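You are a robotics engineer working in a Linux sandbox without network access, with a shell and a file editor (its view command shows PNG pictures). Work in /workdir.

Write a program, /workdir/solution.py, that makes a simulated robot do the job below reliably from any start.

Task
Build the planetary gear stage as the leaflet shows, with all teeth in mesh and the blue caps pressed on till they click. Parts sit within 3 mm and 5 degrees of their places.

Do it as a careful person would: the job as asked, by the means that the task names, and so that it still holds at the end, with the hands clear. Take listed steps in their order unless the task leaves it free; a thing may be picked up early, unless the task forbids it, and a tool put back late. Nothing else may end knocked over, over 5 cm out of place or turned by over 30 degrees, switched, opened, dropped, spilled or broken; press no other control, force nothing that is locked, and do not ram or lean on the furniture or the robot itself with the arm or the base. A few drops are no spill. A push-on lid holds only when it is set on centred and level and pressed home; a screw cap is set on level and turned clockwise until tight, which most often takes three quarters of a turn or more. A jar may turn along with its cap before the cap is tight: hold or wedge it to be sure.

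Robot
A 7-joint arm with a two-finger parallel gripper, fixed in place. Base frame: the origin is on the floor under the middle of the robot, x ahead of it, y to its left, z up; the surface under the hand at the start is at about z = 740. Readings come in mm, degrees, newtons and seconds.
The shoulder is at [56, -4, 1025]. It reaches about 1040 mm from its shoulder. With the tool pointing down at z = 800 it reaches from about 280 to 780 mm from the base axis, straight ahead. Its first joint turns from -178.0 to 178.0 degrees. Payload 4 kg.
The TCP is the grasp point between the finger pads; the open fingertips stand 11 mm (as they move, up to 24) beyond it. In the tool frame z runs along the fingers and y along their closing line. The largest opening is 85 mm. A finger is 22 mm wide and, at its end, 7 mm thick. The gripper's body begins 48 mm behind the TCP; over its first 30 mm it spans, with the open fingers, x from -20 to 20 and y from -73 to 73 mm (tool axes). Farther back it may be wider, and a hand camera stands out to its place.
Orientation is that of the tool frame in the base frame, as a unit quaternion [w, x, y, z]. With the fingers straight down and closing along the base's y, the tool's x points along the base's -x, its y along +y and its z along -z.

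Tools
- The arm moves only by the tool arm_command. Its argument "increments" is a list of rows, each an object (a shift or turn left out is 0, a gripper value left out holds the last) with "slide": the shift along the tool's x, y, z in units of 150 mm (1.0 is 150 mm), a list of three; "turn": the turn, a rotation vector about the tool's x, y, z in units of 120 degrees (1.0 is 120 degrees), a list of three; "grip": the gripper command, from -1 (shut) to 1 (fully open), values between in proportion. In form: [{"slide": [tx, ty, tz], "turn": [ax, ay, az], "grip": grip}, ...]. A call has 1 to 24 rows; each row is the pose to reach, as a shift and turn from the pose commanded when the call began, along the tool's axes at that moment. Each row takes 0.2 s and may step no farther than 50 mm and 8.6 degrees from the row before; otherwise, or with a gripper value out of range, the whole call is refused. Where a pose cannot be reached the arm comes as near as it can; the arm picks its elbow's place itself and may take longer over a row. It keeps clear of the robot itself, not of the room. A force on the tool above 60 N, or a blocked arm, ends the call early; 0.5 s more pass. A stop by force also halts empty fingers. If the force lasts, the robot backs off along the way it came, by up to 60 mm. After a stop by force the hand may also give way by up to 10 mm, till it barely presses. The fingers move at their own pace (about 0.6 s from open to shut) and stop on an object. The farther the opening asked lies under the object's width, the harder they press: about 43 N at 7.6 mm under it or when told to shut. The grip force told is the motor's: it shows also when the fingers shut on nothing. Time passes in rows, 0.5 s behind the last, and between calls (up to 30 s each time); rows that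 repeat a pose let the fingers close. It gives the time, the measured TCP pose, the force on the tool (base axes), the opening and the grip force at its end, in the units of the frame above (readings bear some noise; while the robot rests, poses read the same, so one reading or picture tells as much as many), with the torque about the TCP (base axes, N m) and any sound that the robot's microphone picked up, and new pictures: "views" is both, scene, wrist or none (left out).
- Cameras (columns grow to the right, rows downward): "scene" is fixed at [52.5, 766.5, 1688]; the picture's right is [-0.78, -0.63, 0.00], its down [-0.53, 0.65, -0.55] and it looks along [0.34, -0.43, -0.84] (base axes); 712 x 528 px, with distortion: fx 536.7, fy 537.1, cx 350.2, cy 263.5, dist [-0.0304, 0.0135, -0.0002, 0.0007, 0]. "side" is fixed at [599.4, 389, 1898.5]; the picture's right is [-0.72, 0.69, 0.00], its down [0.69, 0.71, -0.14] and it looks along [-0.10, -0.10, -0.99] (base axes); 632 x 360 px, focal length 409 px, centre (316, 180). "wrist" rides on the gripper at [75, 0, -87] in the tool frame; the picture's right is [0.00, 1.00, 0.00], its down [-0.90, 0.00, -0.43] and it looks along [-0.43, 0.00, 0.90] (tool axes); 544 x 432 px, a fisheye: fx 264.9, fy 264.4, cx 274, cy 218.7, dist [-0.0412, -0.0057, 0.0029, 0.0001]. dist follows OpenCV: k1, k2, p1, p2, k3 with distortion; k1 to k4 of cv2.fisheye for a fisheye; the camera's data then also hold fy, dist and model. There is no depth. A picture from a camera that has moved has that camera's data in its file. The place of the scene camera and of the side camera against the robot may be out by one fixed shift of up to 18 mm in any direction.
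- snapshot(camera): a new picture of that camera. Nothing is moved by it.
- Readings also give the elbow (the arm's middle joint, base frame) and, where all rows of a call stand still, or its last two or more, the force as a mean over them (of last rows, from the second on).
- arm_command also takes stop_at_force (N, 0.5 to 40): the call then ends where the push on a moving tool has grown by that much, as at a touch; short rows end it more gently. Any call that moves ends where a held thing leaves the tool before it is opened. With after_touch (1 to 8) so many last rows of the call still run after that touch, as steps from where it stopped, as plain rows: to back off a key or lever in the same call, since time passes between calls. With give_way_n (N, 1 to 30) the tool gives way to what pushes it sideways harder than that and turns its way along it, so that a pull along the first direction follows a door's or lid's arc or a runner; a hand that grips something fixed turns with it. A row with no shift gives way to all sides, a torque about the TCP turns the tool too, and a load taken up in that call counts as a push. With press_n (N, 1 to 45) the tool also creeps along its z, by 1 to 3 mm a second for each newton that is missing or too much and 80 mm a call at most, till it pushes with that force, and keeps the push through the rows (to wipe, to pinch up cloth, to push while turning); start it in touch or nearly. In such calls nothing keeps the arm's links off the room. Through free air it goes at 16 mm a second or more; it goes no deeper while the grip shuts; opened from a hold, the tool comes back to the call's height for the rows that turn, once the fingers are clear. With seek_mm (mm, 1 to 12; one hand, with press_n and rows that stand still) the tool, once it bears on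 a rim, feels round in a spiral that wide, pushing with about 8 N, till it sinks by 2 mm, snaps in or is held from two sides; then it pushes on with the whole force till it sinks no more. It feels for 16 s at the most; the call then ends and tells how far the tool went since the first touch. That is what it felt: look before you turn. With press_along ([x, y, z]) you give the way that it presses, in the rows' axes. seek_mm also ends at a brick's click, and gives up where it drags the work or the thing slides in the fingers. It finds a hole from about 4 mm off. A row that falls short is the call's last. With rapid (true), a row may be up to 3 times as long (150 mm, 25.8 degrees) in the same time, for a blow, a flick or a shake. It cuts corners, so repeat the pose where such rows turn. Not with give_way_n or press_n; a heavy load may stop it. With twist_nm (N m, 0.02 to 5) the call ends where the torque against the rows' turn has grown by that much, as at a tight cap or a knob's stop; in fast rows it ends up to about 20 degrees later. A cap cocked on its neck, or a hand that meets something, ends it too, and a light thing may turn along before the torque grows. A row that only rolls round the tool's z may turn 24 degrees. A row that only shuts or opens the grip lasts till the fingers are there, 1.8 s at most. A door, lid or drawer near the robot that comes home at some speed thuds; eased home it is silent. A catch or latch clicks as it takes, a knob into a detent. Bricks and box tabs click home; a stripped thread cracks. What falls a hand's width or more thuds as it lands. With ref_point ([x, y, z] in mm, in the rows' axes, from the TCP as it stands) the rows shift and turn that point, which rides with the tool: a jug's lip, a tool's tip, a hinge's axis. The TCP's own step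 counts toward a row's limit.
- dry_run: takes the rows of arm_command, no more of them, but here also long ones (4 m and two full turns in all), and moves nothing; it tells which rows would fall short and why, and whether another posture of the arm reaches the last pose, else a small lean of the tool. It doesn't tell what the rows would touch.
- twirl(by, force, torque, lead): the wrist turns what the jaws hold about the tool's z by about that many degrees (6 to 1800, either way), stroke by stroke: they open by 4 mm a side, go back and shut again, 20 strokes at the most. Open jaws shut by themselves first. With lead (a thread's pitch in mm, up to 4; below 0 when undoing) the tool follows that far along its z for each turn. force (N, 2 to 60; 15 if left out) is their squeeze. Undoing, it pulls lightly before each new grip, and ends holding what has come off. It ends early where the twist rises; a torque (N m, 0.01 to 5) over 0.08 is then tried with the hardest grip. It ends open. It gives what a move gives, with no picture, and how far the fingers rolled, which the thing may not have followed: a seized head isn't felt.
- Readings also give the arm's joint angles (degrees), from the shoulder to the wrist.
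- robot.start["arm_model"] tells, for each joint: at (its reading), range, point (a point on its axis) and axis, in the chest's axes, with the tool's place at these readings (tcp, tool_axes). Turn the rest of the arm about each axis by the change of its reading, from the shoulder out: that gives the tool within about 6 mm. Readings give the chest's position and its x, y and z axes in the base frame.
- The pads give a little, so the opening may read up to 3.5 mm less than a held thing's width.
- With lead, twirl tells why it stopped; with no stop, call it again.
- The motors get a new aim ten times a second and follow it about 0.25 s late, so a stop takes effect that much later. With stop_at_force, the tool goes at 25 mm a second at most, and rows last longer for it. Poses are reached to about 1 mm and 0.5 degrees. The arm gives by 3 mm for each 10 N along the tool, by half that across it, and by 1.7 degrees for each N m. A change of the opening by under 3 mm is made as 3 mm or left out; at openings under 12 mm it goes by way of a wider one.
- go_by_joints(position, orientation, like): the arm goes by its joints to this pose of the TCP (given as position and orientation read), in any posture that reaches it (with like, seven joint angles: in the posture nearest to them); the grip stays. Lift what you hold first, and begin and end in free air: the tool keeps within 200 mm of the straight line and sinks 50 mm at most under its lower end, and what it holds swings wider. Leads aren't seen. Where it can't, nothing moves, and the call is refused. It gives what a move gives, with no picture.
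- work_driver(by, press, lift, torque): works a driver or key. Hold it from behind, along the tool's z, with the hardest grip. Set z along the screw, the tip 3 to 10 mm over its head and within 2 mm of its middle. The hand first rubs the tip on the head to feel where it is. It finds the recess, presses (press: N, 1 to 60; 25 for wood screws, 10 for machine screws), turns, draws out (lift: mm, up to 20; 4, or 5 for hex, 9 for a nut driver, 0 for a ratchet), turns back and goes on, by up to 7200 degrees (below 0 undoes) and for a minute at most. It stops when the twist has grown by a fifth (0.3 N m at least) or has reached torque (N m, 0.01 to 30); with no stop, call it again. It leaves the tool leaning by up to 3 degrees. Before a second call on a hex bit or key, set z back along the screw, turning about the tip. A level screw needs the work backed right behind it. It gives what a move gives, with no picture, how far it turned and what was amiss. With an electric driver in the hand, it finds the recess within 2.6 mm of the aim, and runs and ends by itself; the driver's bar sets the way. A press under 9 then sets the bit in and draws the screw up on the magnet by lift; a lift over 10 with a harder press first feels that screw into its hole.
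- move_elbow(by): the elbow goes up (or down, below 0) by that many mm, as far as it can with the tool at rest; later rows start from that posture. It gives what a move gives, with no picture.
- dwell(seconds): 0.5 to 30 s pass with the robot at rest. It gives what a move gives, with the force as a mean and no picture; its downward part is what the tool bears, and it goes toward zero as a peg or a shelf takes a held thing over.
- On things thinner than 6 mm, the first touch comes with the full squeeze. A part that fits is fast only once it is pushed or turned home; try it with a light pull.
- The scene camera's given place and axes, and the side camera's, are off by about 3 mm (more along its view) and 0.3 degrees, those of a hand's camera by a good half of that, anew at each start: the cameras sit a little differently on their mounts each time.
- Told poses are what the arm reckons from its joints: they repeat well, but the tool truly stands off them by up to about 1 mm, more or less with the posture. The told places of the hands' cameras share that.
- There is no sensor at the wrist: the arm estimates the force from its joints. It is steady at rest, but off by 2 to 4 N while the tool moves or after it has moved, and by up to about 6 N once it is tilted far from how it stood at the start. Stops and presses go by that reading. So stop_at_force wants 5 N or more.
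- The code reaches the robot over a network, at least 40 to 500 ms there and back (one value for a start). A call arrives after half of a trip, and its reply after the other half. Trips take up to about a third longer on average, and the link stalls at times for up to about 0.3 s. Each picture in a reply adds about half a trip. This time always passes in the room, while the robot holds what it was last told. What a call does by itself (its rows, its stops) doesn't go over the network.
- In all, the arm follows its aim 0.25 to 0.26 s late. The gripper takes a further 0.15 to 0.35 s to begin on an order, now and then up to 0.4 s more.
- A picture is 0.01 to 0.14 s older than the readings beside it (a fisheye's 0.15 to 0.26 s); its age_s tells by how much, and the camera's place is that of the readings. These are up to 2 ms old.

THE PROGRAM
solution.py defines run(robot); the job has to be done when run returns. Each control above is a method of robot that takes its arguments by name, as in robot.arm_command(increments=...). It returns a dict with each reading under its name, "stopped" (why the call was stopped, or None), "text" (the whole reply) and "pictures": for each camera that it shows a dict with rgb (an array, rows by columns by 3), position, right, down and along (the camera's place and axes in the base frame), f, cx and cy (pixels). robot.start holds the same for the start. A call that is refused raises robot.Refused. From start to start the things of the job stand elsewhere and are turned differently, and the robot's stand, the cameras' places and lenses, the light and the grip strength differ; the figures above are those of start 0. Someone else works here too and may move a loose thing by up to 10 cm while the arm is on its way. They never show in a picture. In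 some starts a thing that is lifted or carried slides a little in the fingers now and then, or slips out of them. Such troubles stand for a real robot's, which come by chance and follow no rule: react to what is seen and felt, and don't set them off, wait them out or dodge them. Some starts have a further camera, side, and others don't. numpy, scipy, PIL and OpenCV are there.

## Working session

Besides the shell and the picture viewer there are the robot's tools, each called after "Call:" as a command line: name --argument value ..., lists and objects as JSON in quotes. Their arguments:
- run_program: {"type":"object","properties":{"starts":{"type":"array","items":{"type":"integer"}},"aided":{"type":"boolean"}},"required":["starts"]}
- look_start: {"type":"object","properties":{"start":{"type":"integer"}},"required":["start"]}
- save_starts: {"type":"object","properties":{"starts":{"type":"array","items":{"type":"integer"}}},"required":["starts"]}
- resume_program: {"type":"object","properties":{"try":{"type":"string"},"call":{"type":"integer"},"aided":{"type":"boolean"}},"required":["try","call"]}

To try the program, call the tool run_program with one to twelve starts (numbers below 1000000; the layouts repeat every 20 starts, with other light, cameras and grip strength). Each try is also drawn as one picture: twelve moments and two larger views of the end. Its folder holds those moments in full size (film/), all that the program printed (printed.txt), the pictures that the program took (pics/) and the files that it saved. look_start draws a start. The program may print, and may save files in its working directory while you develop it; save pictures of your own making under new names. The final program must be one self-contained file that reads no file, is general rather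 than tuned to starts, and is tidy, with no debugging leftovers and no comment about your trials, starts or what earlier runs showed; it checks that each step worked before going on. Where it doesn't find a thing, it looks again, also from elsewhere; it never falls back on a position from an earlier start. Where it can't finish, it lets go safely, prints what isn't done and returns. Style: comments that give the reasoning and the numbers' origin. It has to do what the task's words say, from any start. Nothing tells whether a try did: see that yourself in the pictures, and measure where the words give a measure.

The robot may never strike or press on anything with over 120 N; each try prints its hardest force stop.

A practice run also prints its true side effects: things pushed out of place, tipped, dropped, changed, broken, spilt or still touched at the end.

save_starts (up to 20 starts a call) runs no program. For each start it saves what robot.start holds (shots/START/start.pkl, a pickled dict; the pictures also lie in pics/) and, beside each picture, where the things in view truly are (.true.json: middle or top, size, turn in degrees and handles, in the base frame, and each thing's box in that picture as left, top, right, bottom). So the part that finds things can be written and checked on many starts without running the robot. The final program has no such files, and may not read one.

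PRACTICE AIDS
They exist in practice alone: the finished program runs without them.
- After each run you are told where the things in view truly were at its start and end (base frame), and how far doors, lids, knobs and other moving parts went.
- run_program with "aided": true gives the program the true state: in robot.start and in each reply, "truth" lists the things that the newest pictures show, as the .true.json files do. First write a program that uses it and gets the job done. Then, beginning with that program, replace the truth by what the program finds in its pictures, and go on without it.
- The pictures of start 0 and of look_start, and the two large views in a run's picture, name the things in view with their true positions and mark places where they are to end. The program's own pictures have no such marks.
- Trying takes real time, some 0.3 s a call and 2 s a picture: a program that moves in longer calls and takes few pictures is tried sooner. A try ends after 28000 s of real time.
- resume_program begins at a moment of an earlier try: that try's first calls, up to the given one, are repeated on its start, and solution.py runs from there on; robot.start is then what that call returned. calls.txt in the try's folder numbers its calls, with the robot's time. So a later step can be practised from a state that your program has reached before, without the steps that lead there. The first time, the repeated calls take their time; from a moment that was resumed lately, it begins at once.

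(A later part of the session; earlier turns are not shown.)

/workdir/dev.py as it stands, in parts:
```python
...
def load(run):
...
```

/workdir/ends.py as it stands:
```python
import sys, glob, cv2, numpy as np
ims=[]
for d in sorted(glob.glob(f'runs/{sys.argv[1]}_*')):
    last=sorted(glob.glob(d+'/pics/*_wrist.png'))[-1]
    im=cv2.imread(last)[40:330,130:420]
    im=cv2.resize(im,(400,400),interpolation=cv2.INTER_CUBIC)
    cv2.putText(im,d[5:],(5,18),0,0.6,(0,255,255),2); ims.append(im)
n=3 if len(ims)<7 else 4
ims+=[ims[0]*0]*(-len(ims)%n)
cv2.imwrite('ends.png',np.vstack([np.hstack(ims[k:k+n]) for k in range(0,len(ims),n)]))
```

View /workdir/tops.png

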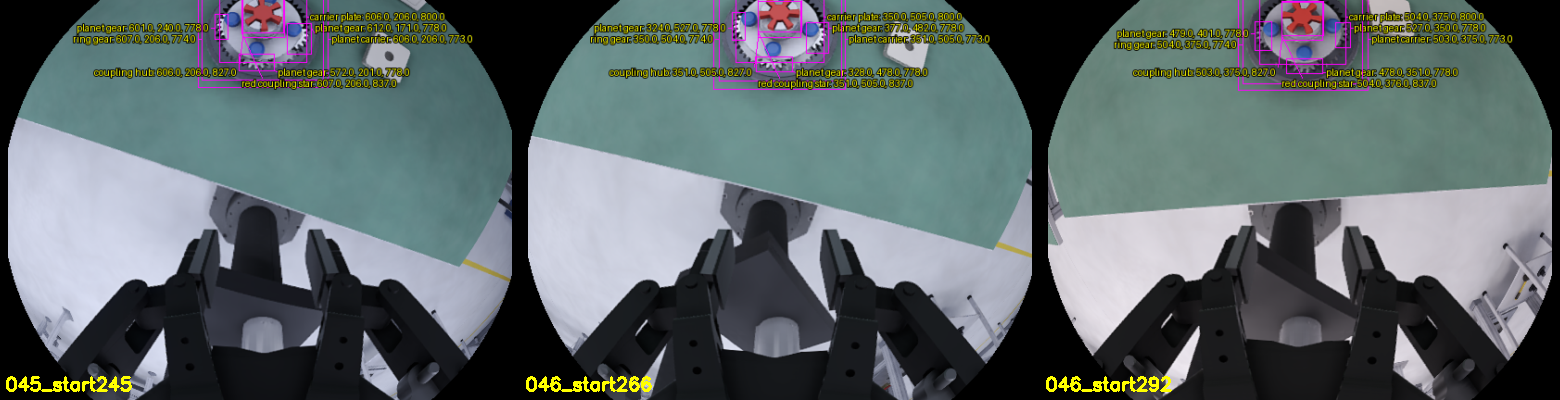

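Call:
run_program --starts '[402,424,447,470,493,518,539]' --aided false

```text
start 402: the program ran to its end; ended at 1046 s after 376 calls; force stops 0; side effects: none; picture: runs/047_start402/film.png
truly, at the start (base frame, mm): planet carrier middle [399.0, 454.0, 773.0], turned -117.0 degrees; sealed bearing middle [560.0, 142.0, 745.0], turned -52.0 degrees; sealed bearing middle [226.0, 345.0, 745.0], turned 5.0 degrees; sun gear middle [293.0, 307.0, 778.0], turned -138.0 degrees; bronze planet bush middle [593.0, 404.0, 755.0], turned -75.0 degrees; planet gear middle [8.0, 527.0, 752.0], turned -178.0 degrees; bronze planet bush middle [393.0, 236.0, 755.0], turned -133.0 degrees; planet gear middle [241.0, 789.0, 752.0], turned -74.0 degrees; bronze planet bush middle [730.0, 80.0, 755.0], turned 171.0 degrees; planet gear middle [132.0, 660.0, 752.0], turned 135.0 degrees; bronze planet bush middle [347.0, 284.0, 755.0], turned 92.0 degrees; planet gear middle [-43.0, 672.0, 752.0], turned 112.0 degrees; ring gear middle [270.0, 633.0, 748.0], turned -42.0 degrees; carrier plate middle [128.0, 455.0, 749.0], turned -56.0 degrees; coupling hub middle [496.0, 182.0, 754.0], turned 119.0 degrees; red coupling star middle [499.0, 64.0, 746.0], turned 23.0 degrees
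truly, at the end (base frame, mm): planet carrier middle [399.0, 454.0, 773.0], turned -117.0 degrees; sealed bearing middle [399.0, 454.0, 807.0], turned -53.0 degrees; sealed bearing middle [399.0, 454.0, 759.0], turned -60.0 degrees; sun gear middle [399.0, 454.0, 792.0], turned -176.0 degrees; bronze planet bush middle [415.0, 485.0, 775.0], turned -44.0 degrees; planet gear middle [368.0, 470.0, 778.0], turned -119.0 degrees; bronze planet bush middle [368.0, 470.0, 775.0], turned -14.0 degrees; planet gear middle [415.0, 485.0, 778.0], turned -73.0 degrees; bronze planet bush middle [383.0, 423.0, 775.0], turned 59.0 degrees; planet gear middle [430.0, 438.0, 778.0], turned 16.0 degrees; bronze planet bush middle [430.0, 438.0, 775.0], turned 17.0 degrees; planet gear middle [383.0, 423.0, 778.0], turned -75.0 degrees; ring gear middle [399.0, 454.0, 774.0], turned -118.0 degrees; carrier plate middle [399.0, 454.0, 800.0], turned -117.0 degrees; coupling hub middle [399.0, 454.0, 827.0], turned 116.0 degrees; red coupling star middle [400.0, 455.0, 837.0], turned 56.0 degrees
  the part slipped
  the part slipped
The gear stage is built.

start 424: the program ran to its end; ended at 1401 s after 439 calls; force stops 0; side effects: none; picture: runs/047_start424/film.png
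truly, at the start (base frame, mm): planet carrier middle [443.0, 370.0, 773.0], turned -37.0 degrees; sealed bearing middle [286.0, 329.0, 745.0], turned 88.0 degrees; sealed bearing middle [351.0, 260.0, 745.0], turned 43.0 degrees; sun gear middle [748.0, 137.0, 778.0], turned 122.0 degrees; bronze planet bush middle [576.0, 435.0, 755.0], turned -92.0 degrees; planet gear middle [139.0, 502.0, 752.0], turned 89.0 degrees; bronze planet bush middle [646.0, 209.0, 755.0], turned -135.0 degrees; planet gear middle [69.0, 552.0, 752.0], turned -156.0 degrees; bronze planet bush middle [600.0, 197.0, 755.0], turned 117.0 degrees; planet gear middle [99.0, 648.0, 752.0], turned -78.0 degrees; bronze planet bush middle [669.0, -44.0, 755.0], turned -112.0 degrees; planet gear middle [203.0, 616.0, 752.0], turned -92.0 degrees; ring gear middle [350.0, 567.0, 748.0], turned -67.0 degrees; carrier plate middle [244.0, 443.0, 749.0], turned -67.0 degrees; coupling hub middle [753.0, 310.0, 754.0], turned 87.0 degrees; red coupling star middle [660.0, 393.0, 746.0], turned -104.0 degrees
truly, at the end (base frame, mm): planet carrier middle [443.0, 370.0, 773.0], turned -37.0 degrees; sealed bearing middle [444.0, 370.0, 807.0], turned 42.0 degrees; sealed bearing middle [443.0, 370.0, 759.0], turned 11.0 degrees; sun gear middle [443.0, 370.0, 792.0], turned 132.0 degrees; bronze planet bush middle [471.0, 350.0, 775.0], turned -75.0 degrees; planet gear middle [471.0, 350.0, 778.0], turned -48.0 degrees; bronze planet bush middle [415.0, 391.0, 775.0], turned -26.0 degrees; planet gear middle [415.0, 391.0, 778.0], turned -117.0 degrees; bronze planet bush middle [464.0, 398.0, 775.0], turned 155.0 degrees; planet gear middle [423.0, 342.0, 778.0], turned 85.0 degrees;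 planet gear middle [463.0, 399.0, 778.0], turned -115.0 degrees; ring gear middle [443.0, 371.0, 774.0], turned -122.0 degrees; carrier plate middle [443.0, 370.0, 800.0], turned -127.0 degrees; coupling hub middle [444.0, 370.0, 827.0], turned 73.0 degrees; red coupling star middle [444.0, 370.0, 837.0], turned -106.0 degrees; blue pin cap middle [471.0, 349.0, 804.0], turned -61.0 degrees
  the part slipped
  the part slipped
  the part slipped
  the part slipped
The gear stage is built.

start 447: the program ran to its end; ended at 970 s after 341 calls; force stops 0; side effects: none; picture: runs/047_start447/film.png
truly, at the start (base frame, mm): planet carrier middle [602.0, 421.0, 773.0], turned -33.0 degrees; sealed bearing middle [728.0, -3.0, 745.0], turned -95.0 degrees; sealed bearing middle [379.0, 292.0, 745.0], turned -141.0 degrees; sun gear middle [723.0, 101.0, 778.0], turned -135.0 degrees; bronze planet bush middle [860.0, 183.0, 755.0], turned -98.0 degrees; planet gear middle [473.0, 349.0, 752.0], turned 119.0 degrees; bronze planet bush middle [698.0, 155.0, 755.0], turned -145.0 degrees; planet gear middle [401.0, 725.0, 752.0], turned 167.0 degrees; bronze planet bush middle [469.0, 231.0, 755.0], turned -103.0 degrees; planet gear middle [155.0, 574.0, 752.0], turned 52.0 degrees; bronze planet bush middle [656.0, 103.0, 755.0], turned 58.0 degrees; planet gear middle [200.0, 643.0, 752.0], turned -86.0 degrees; ring gear middle [464.0, 573.0, 748.0], turned 86.0 degrees; carrier plate middle [330.0, 438.0, 749.0], turned 75.0 degrees; coupling hub middle [575.0, 129.0, 754.0], turned -19.0 degrees; red coupling star middle [809.0, 308.0, 746.0], turned -109.0 degrees
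truly, at the end (base frame, mm): planet carrier middle [602.0, 421.0, 773.0], turned -33.0 degrees; sealed bearing middle [603.0, 422.0, 807.0], turned -82.0 degrees; sealed bearing middle [602.0, 422.0, 759.0], turned -170.0 degrees; sun gear middle [602.0, 422.0, 792.0], turned -124.0 degrees; bronze planet bush middle [583.0, 392.0, 775.0], turned 128.0 degrees; planet gear middle [632.0, 403.0, 778.0], turned 36.0 degrees; bronze planet bush middle [621.0, 451.0, 775.0], turned -103.0 degrees; planet gear middle [621.0, 451.0, 778.0], turned 149.0 degrees; bronze planet bush middle [631.0, 403.0, 775.0], turned -171.0 degrees; planet gear middle [584.0, 392.0, 778.0], turned -142.0 degrees; bronze planet bush middle [573.0, 440.0, 775.0], turned -165.0 degrees; planet gear middle [573.0, 440.0, 778.0], turned -7.0 degrees; ring gear middle [602.0, 421.0, 774.0], turned 51.0 degrees; carrier plate middle [602.0, 422.0, 800.0], turned 57.0 degrees; coupling hub middle [603.0, 422.0, 827.0], turned -20.0 degrees; red coupling star middle [603.0, 422.0, 837.0], turned -80.0 degrees
The gear stage is built.

start 470: the program ran to its end; ended at 1111 s after 386 calls; force stops 0; side effects: none; picture: runs/047_start470/film.png
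truly, at the start (base frame, mm): planet carrier middle [372.0, 473.0, 773.0], turned 95.0 degrees; sealed bearing middle [210.0, 357.0, 745.0], turned -105.0 degrees; sealed bearing middle [557.0, -40.0, 745.0], turned -116.0 degrees; sun gear middle [427.0, 256.0, 778.0], turned 65.0 degrees; bronze planet bush middle [654.0, 361.0, 755.0], turned -127.0 degrees; planet gear middle [19.0, 528.0, 752.0], turned 163.0 degrees; bronze planet bush middle [417.0, 190.0, 755.0], turned -61.0 degrees; planet gear middle [253.0, 821.0, 752.0], turned -31.0 degrees; bronze planet bush middle [517.0, 47.0, 755.0], turned -108.0 degrees; planet gear middle [119.0, 771.0, 752.0], turned -176.0 degrees; bronze planet bush middle [410.0, 94.0, 755.0], turned 108.0 degrees; planet gear middle [-74.0, 736.0, 752.0], turned -48.0 degrees; ring gear middle [231.0, 619.0, 748.0], turned -41.0 degrees; carrier plate middle [125.0, 421.0, 749.0], turned -13.0 degrees; coupling hub middle [271.0, 325.0, 754.0], turned 49.0 degrees; red coupling star middle [604.0, 65.0, 746.0], turned -39.0 degrees
truly, at the end (base frame, mm): planet carrier middle [373.0, 473.0, 773.0], turned 95.0 degrees; sealed bearing middle [372.0, 473.0, 759.0], turned -110.0 degrees; sealed bearing middle [372.0, 473.0, 807.0], turned -83.0 degrees; sun gear middle [372.0, 473.0, 792.0], turned 73.0 degrees; bronze planet bush middle [370.0, 508.0, 775.0], turned -67.0 degrees; planet gear middle [407.0, 476.0, 778.0], turned 87.0 degrees; bronze planet bush middle [407.0, 476.0, 775.0], turned -80.0 degrees; planet gear middle [370.0, 508.0, 778.0], turned -27.0 degrees; bronze planet bush middle [375.0, 438.0, 775.0], turned 170.0 degrees; planet gear middle [338.0, 470.0, 778.0], turned -47.0 degrees;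 planet gear middle [375.0, 439.0, 778.0], turned 112.0 degrees; ring gear middle [373.0, 473.0, 774.0], turned -64.0 degrees; carrier plate middle [373.0, 473.0, 800.0], turned -85.0 degrees; coupling hub middle [372.0, 473.0, 827.0], turned 42.0 degrees; red coupling star middle [373.0, 474.0, 837.0], turned -18.0 degrees; blue pin cap middle [338.0, 470.0, 804.0], turned 128.0 degrees
  the part slipped
  the part slipped
  the part slipped
The gear stage is built.

start 493: the program ran to its end; ended at 1188 s after 406 calls; force stops 0; side effects: none; picture: runs/047_start493/film.png
truly, at the start (base frame, mm): planet carrier middle [519.0, 453.0, 773.0], turned -40.0 degrees; sealed bearing middle [601.0, 67.0, 745.0], turned -129.0 degrees; sealed bearing middle [338.0, 278.0, 745.0], turned 45.0 degrees; sun gear middle [630.0, 130.0, 778.0], turned 131.0 degrees; bronze planet bush middle [279.0, 330.0, 755.0], turned 89.0 degrees; planet gear middle [246.0, 645.0, 752.0], turned 57.0 degrees; bronze planet bush middle [431.0, 256.0, 755.0], turned -65.0 degrees; planet gear middle [336.0, 723.0, 752.0], turned -25.0 degrees; bronze planet bush middle [876.0, 309.0, 755.0], turned 63.0 degrees; planet gear middle [165.0, 721.0, 752.0], turned 32.0 degrees; bronze planet bush middle [442.0, 338.0, 755.0], turned 168.0 degrees; planet gear middle [102.0, 524.0, 752.0], turned -50.0 degrees; ring gear middle [368.0, 566.0, 748.0], turned -45.0 degrees; carrier plate middle [356.0, 385.0, 749.0], turned -47.0 degrees; coupling hub middle [737.0, 296.0, 754.0], turned -122.0 degrees; red coupling star middle [619.0, -15.0, 746.0], turned 92.0 degrees
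truly, at the end (base frame, mm): planet carrier middle [519.0, 453.0, 773.0], turned -40.0 degrees; sealed bearing middle [519.0, 453.0, 807.0], turned -130.0 degrees; sealed bearing middle [519.0, 453.0, 759.0], turned 6.0 degrees; sun gear middle [519.0, 454.0, 792.0], turned 115.0 degrees; bronze planet bush middle [492.0, 475.0, 775.0], turned 175.0 degrees; planet gear middle [541.0, 480.0, 778.0], turned 112.0 degrees; bronze planet bush middle [541.0, 480.0, 775.0], turned -48.0 degrees; planet gear middle [546.0, 430.0, 778.0], turned -136.0 degrees; bronze planet bush middle [496.0, 426.0, 775.0], turned -66.0 degrees; planet gear middle [496.0, 426.0, 778.0], turned -132.0 degrees; bronze planet bush middle [546.0, 431.0, 775.0], turned 86.0 degrees; planet gear middle [492.0, 476.0, 778.0], turned 47.0 degrees; ring gear middle [519.0, 452.0, 774.0], turned -99.0 degrees; carrier plate middle [519.0, 453.0, 800.0], turned -130.0 degrees; coupling hub middle [519.0, 454.0, 827.0], turned -135.0 degrees; red coupling star middle [520.0, 454.0, 837.0], turned 105.0 degrees
  the part slipped
  the part slipped
  the part slipped
The gear stage is built.

start 518: the program ran to its end; ended at 1011 s after 356 calls; force stops 0; side effects: none; picture: runs/047_start518/film.png
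truly, at the start (base frame, mm): planet carrier middle [610.0, 115.0, 773.0], turned -92.0 degrees; sealed bearing middle [531.0, -11.0, 745.0], turned -85.0 degrees; sealed bearing middle [452.0, 39.0, 745.0], turned 120.0 degrees; sun gear middle [750.0, -146.0, 778.0], turned -96.0 degrees; bronze planet bush middle [505.0, -63.0, 755.0], turned -71.0 degrees; planet gear middle [495.0, 579.0, 752.0], turned -72.0 degrees; bronze planet bush middle [605.0, -236.0, 755.0], turned -133.0 degrees; planet gear middle [456.0, 275.0, 752.0], turned 29.0 degrees; bronze planet bush middle [432.0, 139.0, 755.0], turned -59.0 degrees; planet gear middle [492.0, 147.0, 752.0], turned 94.0 degrees; bronze planet bush middle [752.0, -87.0, 755.0], turned -15.0 degrees; planet gear middle [688.0, 480.0, 752.0], turned -109.0 degrees; ring gear middle [640.0, 303.0, 748.0], turned 128.0 degrees; carrier plate middle [453.0, 390.0, 749.0], turned 9.0 degrees; coupling hub middle [739.0, 31.0, 754.0], turned 106.0 degrees; red coupling star middle [656.0, -176.0, 746.0], turned 36.0 degrees
truly, at the end (base frame, mm): planet carrier middle [610.0, 115.0, 773.0], turned -92.0 degrees; sealed bearing middle [610.0, 115.0, 759.0], turned -38.0 degrees; sealed bearing middle [610.0, 115.0, 807.0], turned 158.0 degrees; sun gear middle [610.0, 115.0, 792.0], turned -33.0 degrees; bronze planet bush middle [611.0, 150.0, 775.0], turned 17.0 degrees; planet gear middle [610.0, 80.0, 778.0], turned 136.0 degrees; bronze planet bush middle [610.0, 80.0, 775.0], turned 169.0 degrees; planet gear middle [611.0, 150.0, 778.0], turned 69.0 degrees; bronze planet bush middle [645.0, 114.0, 775.0], turned -77.0 degrees; planet gear middle [645.0, 115.0, 778.0], turned 70.0 degrees; bronze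 planet bush middle [575.0, 116.0, 775.0], turned -172.0 degrees; planet gear middle [576.0, 116.0, 778.0], turned -1.0 degrees; ring gear middle [610.0, 116.0, 774.0], turned 139.0 degrees; carrier plate middle [610.0, 115.0, 800.0], turned -2.0 degrees; coupling hub middle [610.0, 115.0, 827.0], turned 147.0 degrees; red coupling star middle [611.0, 115.0, 837.0], turned 87.0 degrees
  the part slipped
The gear stage is built.

start 539: the program ran to its end; ended at 1120 s after 373 calls; force stops 0; side effects: none; picture: runs/047_start539/film.png
truly, at the start (base frame, mm): planet carrier middle [506.0, 360.0, 773.0], turned 148.0 degrees; sealed bearing middle [607.0, 6.0, 745.0], turned -131.0 degrees; sealed bearing middle [436.0, 216.0, 745.0], turned -12.0 degrees; sun gear middle [550.0, 164.0, 778.0], turned 139.0 degrees; bronze planet bush middle [509.0, 124.0, 755.0], turned -105.0 degrees; planet gear middle [82.0, 606.0, 752.0], turned 72.0 degrees; bronze planet bush middle [825.0, 3.0, 755.0], turned -50.0 degrees; planet gear middle [197.0, 573.0, 752.0], turned 30.0 degrees; bronze planet bush middle [629.0, 170.0, 755.0], turned -141.0 degrees; planet gear middle [354.0, 400.0, 752.0], turned -60.0 degrees; bronze planet bush middle [766.0, 310.0, 755.0], turned 113.0 degrees; planet gear middle [399.0, 738.0, 752.0], turned 13.0 degrees; ring gear middle [420.0, 552.0, 748.0], turned -41.0 degrees; carrier plate middle [272.0, 343.0, 749.0], turned 149.0 degrees; coupling hub middle [726.0, 58.0, 754.0], turned 170.0 degrees; red coupling star middle [875.0, 47.0, 746.0], turned 102.0 degrees
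truly, at the end (base frame, mm): planet carrier middle [507.0, 361.0, 773.0], turned 148.0 degrees; sealed bearing middle [507.0, 361.0, 807.0], turned -120.0 degrees; sealed bearing middle [507.0, 360.0, 759.0], turned -30.0 degrees; sun gear middle [507.0, 361.0, 792.0], turned 124.0 degrees; bronze planet bush middle [526.0, 390.0, 775.0], turned -58.0 degrees; planet gear middle [488.0, 332.0, 778.0], turned -108.0 degrees; bronze planet bush middle [488.0, 331.0, 775.0], turned -159.0 degrees; planet gear middle [526.0, 390.0, 778.0], turned 7.0 degrees; bronze planet bush middle [536.0, 342.0, 775.0], turned 177.0 degrees; planet gear middle [536.0, 342.0, 778.0], turned -151.0 degrees; bronze planet bush middle [477.0, 379.0, 775.0], turned -126.0 degrees; planet gear middle [478.0, 380.0, 778.0], turned 118.0 degrees; ring gear middle [507.0, 361.0, 774.0], turned -93.0 degrees; carrier plate middle [507.0, 361.0, 800.0], turned 148.0 degrees; coupling hub middle [507.0, 361.0, 827.0], turned 177.0 degrees; red coupling star middle [508.0, 362.0, 837.0], turned 178.0 degrees
  the bush is not where it was
The gear stage is built.
```

```bash
cd /workdir && python3 ends.py 047 && cat > more.py <<'EOF'
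E={402:((399,454,-117),-176,[(368,470,-119),(415,485,-73),(430,438,16),(383,423,-75)],-118,-117,116,56),
424:((443,370,-37),132,[(471,350,-48),(415,391,-117),(423,342,85),(463,399,-115)],-122,-127,73,-106),
447:((602,421,-33),-124,[(632,403,36),(621,451,149),(584,392,-142),(573,440,-7)],51,57,-20,-80),
470:((373,473,95),73,[(407,476,87),(370,508,-27),(338,470,-47),(375,439,112)],-64,-85,42,-18),
493:((519,453,-40),115,[(541,480,112),(546,430,-136),(496,426,-132),(492,476,47)],-99,-130,-135,105),
518:((610,115,-92),-33,[(610,80,136),(611,150,69),(645,115,70),(576,116,-1)],139,-2,147,87),
539:((507,361,148),124,[(488,332,-108),(526,390,7),(536,342,-151),(478,380,118)],-93,148,177,178)}
EOF
python3 mesh.py; python3 - <<'EOF'
import glob, json, cv2, numpy as np
rows=[]
for run,c in (('047_start424',(443,370)),('047_start470',(373,473))):
    ims=[]
    for f in sorted(glob.glob(f'/workdir/runs/{run}/pics/*_wrist.json')):
        j=json.load(open(f)); p=np.array(j['position'])
        if np.hypot(p[0]-c[0],p[1]-c[1])<8 and abs(p[2]-968)<5:
            im=cv2.imread(f[:-5]+'.png')[10:210,174:374]
            im=cv2.resize(im,(260,260),interpolation=cv2.INTER_CUBIC); cv2.putText(im,run[9:]+' '+f[-14:-11],(4,16),0,0.5,(0,255,255),1); ims.append(im)
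    print(run,len(ims))
    idx=np.linspace(5,len(ims)-9,6).astype(int)
    rows.append(np.hstack([ims[k] for k in idx]))
cv2.imwrite('/workdir/mid.png',np.vstack(rows))
EOF
```

```text
402 sun/planet phase [-0.06 -0.01 -0.06 -0.1 ] planet/ring [-0.03 -0.08 -0.03  0.01] off 0.2 mm plate 0.0 star 0.0
424 sun/planet phase [0.14 0.08 0.06 0.17] planet/ring [0.1  0.17 0.19 0.08] off 1.5 mm plate 0.0 star 1.0
447 sun/planet phase [0.03 0.06 0.12 0.12] planet/ring [0.2  0.18 0.11 0.11] off 1.2 mm plate 0.0 star 0.0
470 sun/planet phase [-0.09 -0.16 -0.04  0.02] planet/ring [-0.08 -0.01 -0.12 -0.19] off 1.4 mm plate 0.0 star 0.0
493 sun/planet phase [-0.08 -0.1   0.08  0.03] planet/ring [ 0.03  0.06 -0.12 -0.08] off 0.5 mm plate 0.0 star 0.0
518 sun/planet phase [0.1  0.12 0.17 0.01] planet/ring [0.1  0.08 0.03 0.19] off 1.2 mm plate 0.0 star 0.0
539 sun/planet phase [-0.18 -0.07 -0.09 -0.13] planet/ring [-0.08 -0.19 -0.17 -0.12] off 0.8 mm plate 0.0 star 1.0
047_start424 28
047_start470 26
```

View /workdir/mid.png

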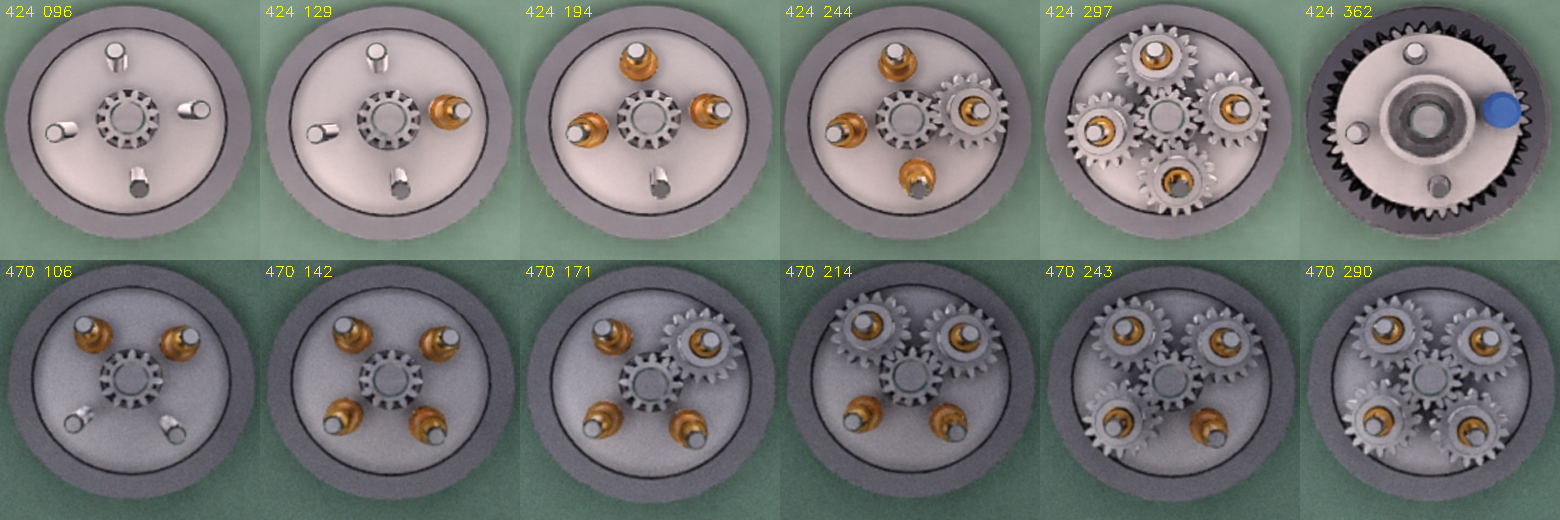

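View /workdir/ends.png

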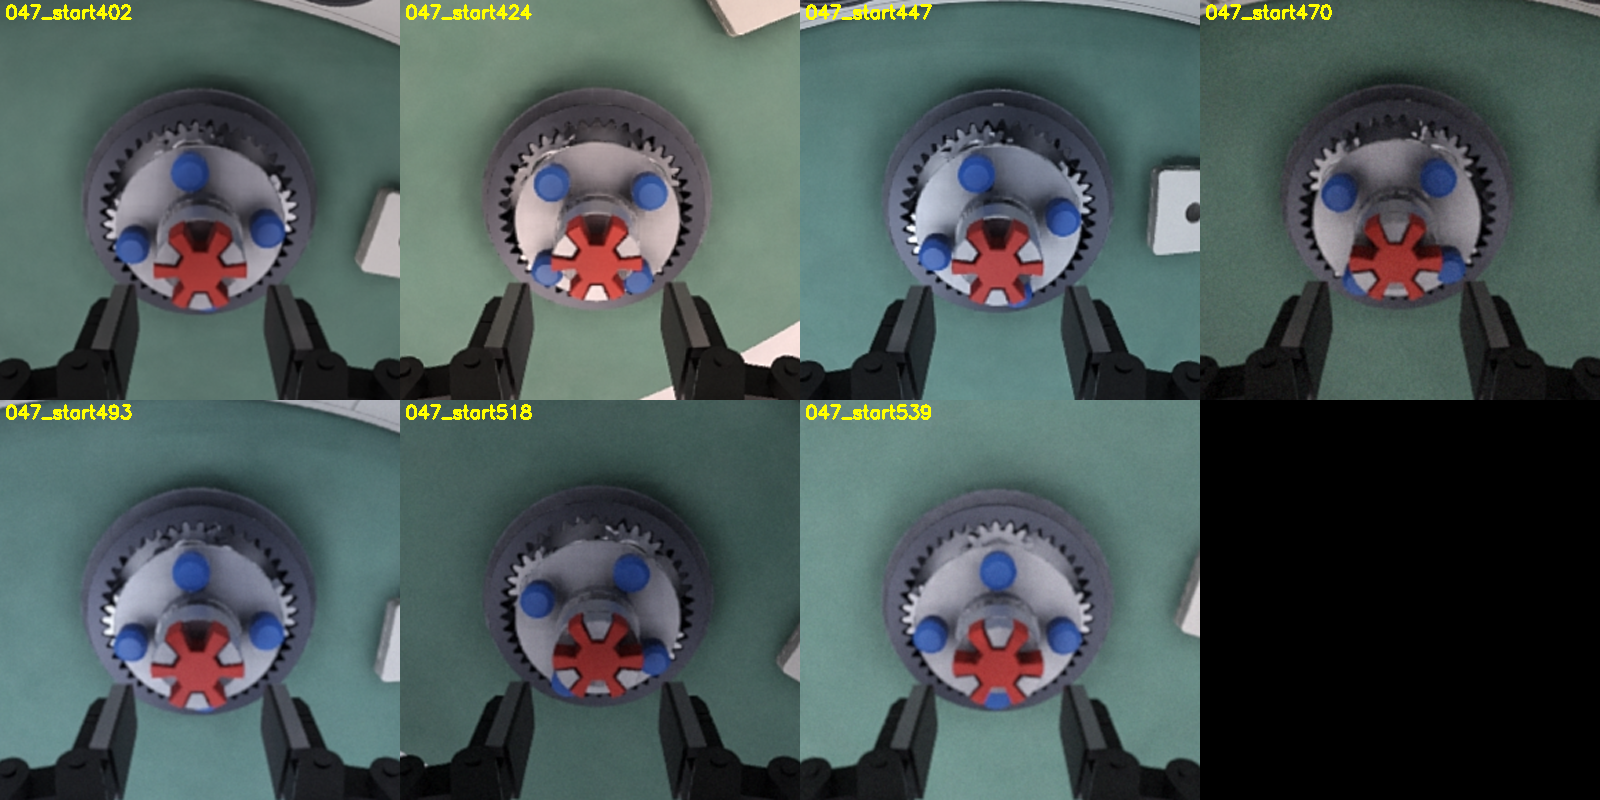

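```bash
cd /workdir && python3 - <<'EOF'
import glob, json, cv2, numpy as np
ims=[]
for d in sorted(glob.glob('/workdir/runs/04[567]_start*')):
    said=[l.strip() for l in open(d+'/printed.txt') if l.startswith('  ') and 'slid' not in l]
    fs=sorted(glob.glob(d+'/pics/*_wrist.json')); z=[json.load(open(f))['position'][2] for f in fs]
    wide=[k for k in range(len(fs)) if abs(z[k]-1038)<3 and k>22 and k+1<len(fs) and z[k+1]<1000]
    print(d[-12:],len(said),len(wide))
    for n,k in enumerate(wide):
        what=said[n] if len(said)==len(wide) else '?'
        if 'not where' in what: continue
        im=cv2.imread(fs[k+1][:-5]+'.png')[0:200,174:374].copy()
        cv2.putText(im,d[-3:]+' #'+fs[k][-14:-11]+(' ?' if what=='?' else ''),(4,192),0,0.5,(0,255,255),1); ims.append(im)
n=7; ims+=[ims[0]*0]*(-len(ims)%n)
cv2.imwrite('/workdir/slips.png',np.vstack([np.hstack(ims[k:k+n]) for k in range(0,len(ims),n)]))
EOF
```

```text
045_start203 3 3
045_start217 0 0
045_start228 2 2
045_start234 1 0
045_start245 1 1
046_start266 1 0
046_start271 3 4
046_start292 2 2
046_start315 2 2
046_start336 4 4
046_start349 0 0
046_start360 0 0
046_start381 0 0
047_start402 2 3
047_start424 4 4
047_start447 0 0
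047_start470 3 3
047_start493 3 2
047_start518 1 1
047_start539 1 1
```

View /workdir/slips.png

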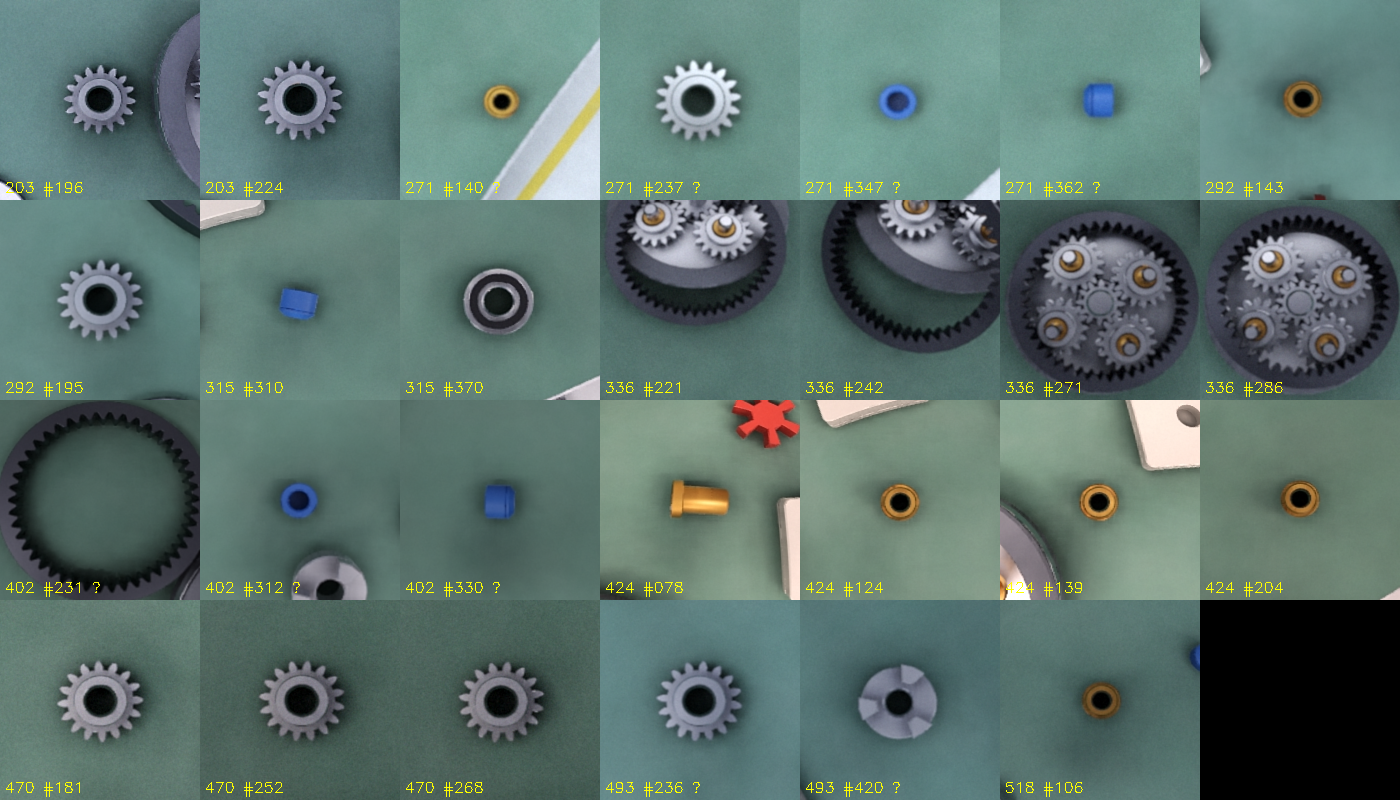

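```bash
cd /workdir && sed -n '208,300p' runs/046_start336/calls.txt | awk '{printf "%s:%s ", $1, $2}'; echo; python3 - <<'EOF'
import glob, json, cv2, numpy as np, pickle
d='/workdir/runs/046_start336'
ims=[]
for f in sorted(glob.glob(d+'/pics/*_wrist.json')):
    n=int(f[-14:-11])
    if 210<=n<=296:
        j=json.load(open(f)); im=cv2.resize(cv2.imread(f[:-5]+'.png'),(245,194),interpolation=cv2.INTER_AREA)
        cv2.putText(im,f"{n} "+",".join(f"{x:.0f}" for x in j['position']),(4,188),0,0.45,(0,255,255),1); ims.append(im)
print(len(ims), list(j))
n=7; ims+=[ims[0]*0]*(-len(ims)%n)
cv2.imwrite('/workdir/seq.png',np.vstack([np.hstack(ims[k:k+n]) for k in range(0,len(ims),n)]))
EOF
```

```text
208:630.9 209:634.3 210:635.5 211:640.6 212:649.3 213:653.6 214:654.9 215:655.9 216:659.4 217:663.8 218:666.1 219:667.3 220:669.8 221:671.0 222:676.0 223:677.8 224:680.6 225:683.5 226:686.6 227:688.1 228:689.0 229:690.9 230:693.2 231:695.1 232:696.7 233:698.9 234:701.3 235:703.8 236:736.6 237:740.5 238:741.7 239:746.5 240:748.0 241:748.8 242:751.6 243:753.7 244:755.3 245:757.0 246:759.1 247:761.4 248:764.1 249:797.1 250:800.7 251:802.7 252:808.4 253:815.8 254:820.1 255:821.3 256:822.3 257:825.2 258:829.2 259:831.5 260:832.7 261:835.2 262:836.4 263:841.6 264:842.7 265:845.5 266:848.2 267:852.1 268:853.7 269:855.1 270:856.3 271:857.3 272:858.5 273:862.8 274:867.9 275:870.4 276:871.6 277:873.9 278:875.8 279:878.9 280:881.3 281:883.5 282:887.0 283:888.6 284:890.0 285:892.1 286:893.1 287:894.3 288:907.5 289:913.2 290:915.6 291:916.8 292:919.0 293:920.2 294:926.6 295:931.1 296:932.1 297:933.1 298:935.6 299:939.2 300:941.1 
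34 ['position', 'right', 'down', 'along', 'f', 'cx', 'cy', 'fy', 'dist', 'model', 'age_s']
```

View /workdir/seq.png

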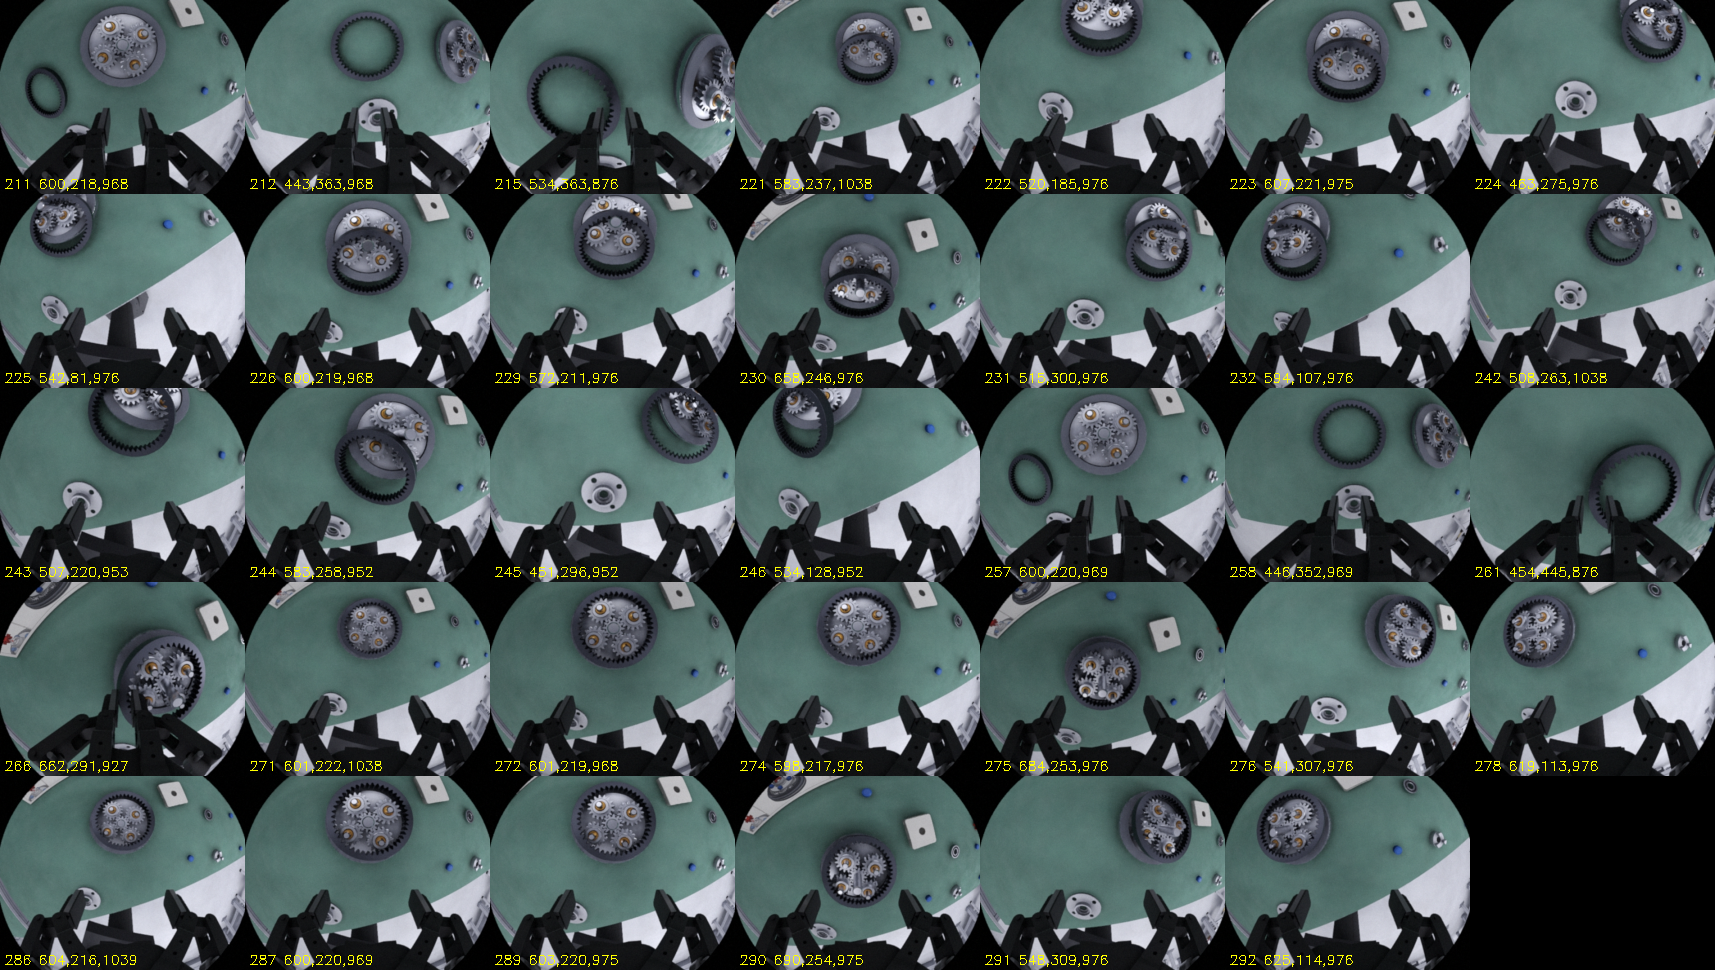

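```bash
cd /workdir && ls -t *.py | head -12; ls -d runs/04[0-3]* runs/03[6-9]*; for d in runs/042* runs/041*; do echo == $d; head -c 1500 $d/printed.txt; done; sed -n '/^def run/,$p' $(ls -d runs/042*|head -1)/solution.py | tail -60
```

```text
more.py
tops.py
mesh.py
ends.py
final_a.py
solution.py
e17.py
x2.py
x1.py
e16.py
e15.py
stats.py
runs/036_start22
runs/037_start1
runs/037_start12
runs/037_start15
runs/037_start5
runs/037_start8
runs/038_start24
runs/038_start30
runs/038_start37
runs/039_start37
runs/040_start37
runs/041_start37
runs/042_start30
runs/043_start37
runs/043_start38
== runs/042_start30
  forced drop stack
  forced drop carry
The gear stage is built.
== runs/041_start37
Traceback (most recent call last):
  File "solution.py", line 1810, in run
    real_run(robot)
    ~~~~~~~~^^^^^^^
  File "solution.py", line 1840, in real_run
    arm.go(over, (over[0] + 70 * towards(bearing_of(home) + 0), arm.heading + 20, 0), (over[0] + UP * 40, arm.heading, 0), over, look=True)
    ~~~~~~^^^^^^^^^^^^^^^^^^^^^^^^^^^^^^^^^^^^^^^^^^^^^^^^^^^^^^^^^^^^^^^^^^^^^^^^^^^^^^^^^^^^^^^^^^^^^^^^^^^^^^^^^^^^^^^^^^^^^^^^^^^^^^^^^
  File "solution.py", line 253, in go
    if self.send(now, opening, look and not rows) or np.linalg.norm(self.tool.p - now[-1][0]) > 5:
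       ~~~~~~~~~^^^^^^^^^^^^^^^^^^^^^^^^^^^^^^^^^
  File "solution.py", line 1788, in send
    return real_send(self, stops, opening, look, **options)
  File "solution.py", line 221, in send
    self.read(self.robot.arm_command(increments=rows, **options, **({"views": "wrist"} if look else {})))
              ~~~~~~~~~~~~~~~~~~~~~~^^^^^^^^^^^^^^^^^^^^^^^^^^^^^^^^^^^^^^^^^^^^^^^^^^^^^^^^^^^^^^^^^^^^
Refused: row 2 steps farther than a row can; nothing moved

    PLAN["seen"] = True
    return real_insert(self, view)
def send(self, stops, opening=None, look=False, **options):
    kind = PLAN["kind"]
    if kind and self.held_width:
        at = None
        if kind in ("lift", "carry") and not options:
            at = PLAN["rows"] if PLAN["rows"] < len(stops) else None
            PLAN["rows"] -= len(stops)
        elif kind == "tip" and not options:
            PLAN["rows"] -= len(stops)
            if PLAN["rows"] < 0:
                PLAN["kind"] = None
                self.go(*stops[:max(1, PLAN["rows"] + len(stops))])
                p = raised(self.aim.p, self.aim.p[2] + 25)
                h = bearing_of(p) + random.choice((-90, 90)) + random.uniform(-20, 20)
                self.go((p, self.heading, self.lean))
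                stops = self.rows_to([(p, h, 0), (p, h, 55)], 40, 7.5)
                self.go(*stops)
                stops, at = [self.here()] * 3, 0
        elif kind == "stack" and "stop_at_force" in options and apart(stops[-1][0], PLAN["builder"].carrier.pose.p) < 100:
            at = random.randrange(len(stops)) if random.random() < (0.5 if not PLAN["seen"] else 1) else None
            at = min(at, 2) if at and PLAN["seen"] else at
        if at is not None:
            PLAN["kind"] = None
            PLAN["count"][id(PLAN["part"])] = 1
            stops = stops[:at + 4] if kind != "stack" else stops[:at + 1] + stops[at:at + 1] * 3
            rows = [{"slide": (self.aim.local(p) / 150).tolist(), "turn": (spin_of(self.aim.R.T @ hand_axes(h, l)) / 120).tolist(),
                     **({"grip": grip_value(self.held_width + 7)} if k >= at else {})} for k, (p, h, l) in enumerate(stops)]
            self.read(self.robot.arm_command(increments=rows))
            self.aim_at_reading()
            log("  FORCED DROP", kind, PLAN["part"].kind, self.tool.p - PLAN["builder"].carrier.pose.p, self.reply.get("heard"))
            raise Mishap(f"forced drop {kind}")
    return real_send(self, stops, opening, look, **options)
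Handler.take, Arm.send, Builder.see_held = take, send, see_held
SHIFTS = dict()
def shifting(cls, name):
    real, count = getattr(cls, name), [0]
    def wrapped(self, *a, **k):
        count[0] += 1
        if count[0] in SHIFTS.get(name, ()):
            move = Pose(random.uniform(50, 100) * towards(bearing_of(self.carrier.pose.p) + 180 + random.uniform(-100, 100))) @ turning(self.carrier.pose.p, [0, 0, random.uniform(-30, 30)])
            before = self.carrier.pose.p
            for part in self.stack:
                part.pose = move @ part.pose
            log("  FORCED SHIFT", name, self.carrier.pose.p - before)
        return real(self, *a, **k)
    setattr(cls, name, wrapped)
for name in ("calibrate", "advance", "insert"):
    shifting(Builder, name)
real_run = run
def run(robot):
    t0 = time.process_time()
    random.seed(int(np.asarray(robot.start["pictures"]["wrist"]["rgb"]).sum()) if "wrist" in robot.start["pictures"] else 1)
    try:
        real_run(robot)
    except Exception:
        print(traceback.format_exc())
    log("cpu", time.process_time() - t0)
    pickle.dump(KEPT, open("kept.pkl", "wb"))
```

```bash
cd /workdir && sed -n '1815,$p' runs/041_start37/solution.py; grep -v "^    call" runs/041_start37/log.txt | tail -32 | cut -c1-220; grep -v "^    call" runs/040_start37/log.txt | tail -12 | cut -c1-220
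```

```text
def real_run(robot):
    b = Builder(robot); arm = b.arm
    b.persist(b.prepare)
    ring = b.next_part('ring')
    home = ring.pose.p.copy()
    for phase, pace, station in PHASES:
        got = w = f = z = None; start = arm.here()
        try:
            arm.ROW_TURN = 7.5
            b.recover()
            if ring.lost:
                view = b.look_from(raised(ring.pose.p, b.LOOK_Z + 50), opening=85)
                ring.pose = upright(raised(max(patches(view, 'ring'), key=lambda c: c[0])[1], b.carrier.pose.p[2]))
                ring.lost = False
                search(view, [ring], 12)
            b.failed_grasps.clear()
            b.take(ring, [FIT_GRIPS['ring']._replace(phase=phase * 360 / 44, station=station)], [0], [0], 50)
            w, f, z = arm.opening, arm.reply["gripper_force"], b.in_hand.p[2]
            got = wrap(arm.heading - ring.pose.yaw, 360 / 44) / (360 / 44)
            start = arm.here(); arm.pace = pace; arm.ROW_TURN = 15 * pace; got = (round(got, 2), pace, station) if 0 else got
            over = (b.carry_point(home + UP * 55, arm.heading, 0), arm.heading, 0)
            arm.go(arm.here(55))
            arm.stay(5)
            w2 = arm.opening
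            arm.go(over, (over[0] + 70 * towards(bearing_of(home) + 0), arm.heading + 20, 0), (over[0] + UP * 40, arm.heading, 0), over, look=True)
            t = min((u for u in truth(arm) if u[0] == 'ring'), key=lambda u: 0)
            log("TRIAL", phase, pace, station, got, "w", w, w2, arm.opening, "f", f, "z", z, "held: sunk", (arm.tool @ b.in_hand).place(ring.shape.middle)[2] - t[1][2], "tilt", t[2])
            arm.ROW_TURN = 7.5
            arm.feel(arm.here(-58), 6)
            b.let_go()
            ring.pose = upright(raised(ring.pose.p, b.carrier.pose.p[2]), ring.pose.yaw)
        except Mishap as m:
            log("TRIAL", phase, pace, station, got, "w", w, "f", f, "z", z, "SLIP", m, arm.tool.p - start[0])
PHASES = [(0, .5, 1)] + [(0.5, 0.15, 1.3), (0.5, 0.5, -0.3), (0.25, 0.15, 1.3), (0.25, 0.5, -0.3)] * 3 + [(0, 0.15, 1.8), (0, 1, -0.3)] * 2
  in hand [-0.33 59.01 25.88] 12.7 20.2
TRIAL 0.5 0.15 1.3 0.5 w 12.7 f 20.2 z 25.88 SLIP the part slipped [25.59  1.13 56.11]
  grasp ring range 644 tilt 0 room 49.4 turn 8 lean 0 shift 0 (14, -0.3)
  see [ 0.32 -0.02 -0.  ] -0.2 0.88 0.95
  grasp ring range 644 tilt 0 room 49.8 turn 8 lean 0 shift 0 (14, -0.3)
  see [ 0.16 -0.14 -0.53] -0.01 0.8 0.89
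  in hand [ 0.07 59.12 24.44] 12.7 20.4
TRIAL 0.5 0.5 -0.3 -0.5 w 12.7 13.3 14.3 f 20.4 z 24.44 held: sunk 30.79 tilt 22
  grasp ring range 607 tilt 0 room 30.9 turn 6 lean 0 shift 0 (14, 1.3)
  see [-0.03 -0.09 -0.  ] -0.05 0.89 0.96
  grasp ring range 606 tilt 0 room 30.9 turn 6 lean 0 shift 0 (14, 1.3)
  see [ 0.09 -0.42 -0.15] -0.02 0.8 0.8
  in hand [-1.04 59.55 25.19] 13.3 21.0
TRIAL 0.25 0.15 1.3 0.25 w 13.3 f 21.0 z 25.19 SLIP the part slipped [23.97 39.34 55.67]
  grasp ring range 637 tilt 0 room 45.0 turn 7 lean 0 shift 0 (14, -0.3)
  see [ 0.35 -0.05 -0.  ] 0.28 0.87 0.96
  grasp ring range 637 tilt 0 room 44.9 turn 7 lean 0 shift 0 (14, -0.3)
  see [ 0.03 -0.19 -0.56] -0.01 0.79 0.89
  in hand [-0.52 59.27 24.24] 13.3 20.9
TRIAL 0.25 0.5 -0.3 0.25 w 13.3 13.3 16.7 f 20.9 z 24.24 held: sunk 29.55 tilt 25
  grasp ring range 607 tilt 0 room 31.7 turn 5 lean 0 shift 0 (14, 1.8)
  see [-0.46 -1.27 -0.  ] -1.72 0.88 0.97
  grasp ring range 605 tilt 0 room 40.3 turn -5 lean 0 shift 0 (14, 1.8)
  see [ 0.03 -0.17 -0.03] 0.04 0.88 0.93
  in hand [  0.23 -58.63  26.1 ] 13.9 21.2
TRIAL 0 0.15 1.8 -0.0 w 13.9 13.9 13.9 f 21.2 z 26.1 held: sunk 3.8 tilt 3
  grasp ring range 607 tilt 0 room 39.2 turn -5 lean 0 shift 0 (14, -0.3)
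  see [ 0.81  1.79 -0.  ] -3.42 0.88 0.96
  grasp ring range 609 tilt 0 room 29.4 turn 8 lean 0 shift 0 (14, -0.3)
  see [ 0.19 -0.18 -0.25] 0.03 0.82 0.83
  in hand [ 0.2  59.15 24.36] 13.9 20.5
cpu 73.27
  see [-0.11 -0.35 -0.  ] -0.8 0.88 0.97
  grasp ring range 648 tilt 0 room 69.5 turn -7 lean 0 shift 0 (14, 1)
  see [ 0.06 -0.02 -0.49] 0.04 0.89 0.92
  in hand [ -0.21 -58.93  24.57] 13.9 20.9
TRIAL -0.06 -0.07 w 13.9 13.9 13.9 f 20.9 z 24.57 held: sunk 1.98 tilt 2
  grasp ring range 605 tilt 0 room 37.9 turn -6 lean 0 shift 0 (14, 1)
  see [-0.2  -0.27 -0.  ] 0.27 0.88 0.92
  grasp ring range 605 tilt 0 room 38.0 turn -6 lean 0 shift 0 (14, 1)
  see [ 0.05  0.01 -0.38] 0.06 0.89 0.92
  in hand [  0.12 -58.92  24.61] 13.9 20.8
TRIAL 0 -0.01 w 13.9 13.9 13.9 f 20.8 z 24.61 held: sunk 2.81 tilt 2
cpu 73.19
```

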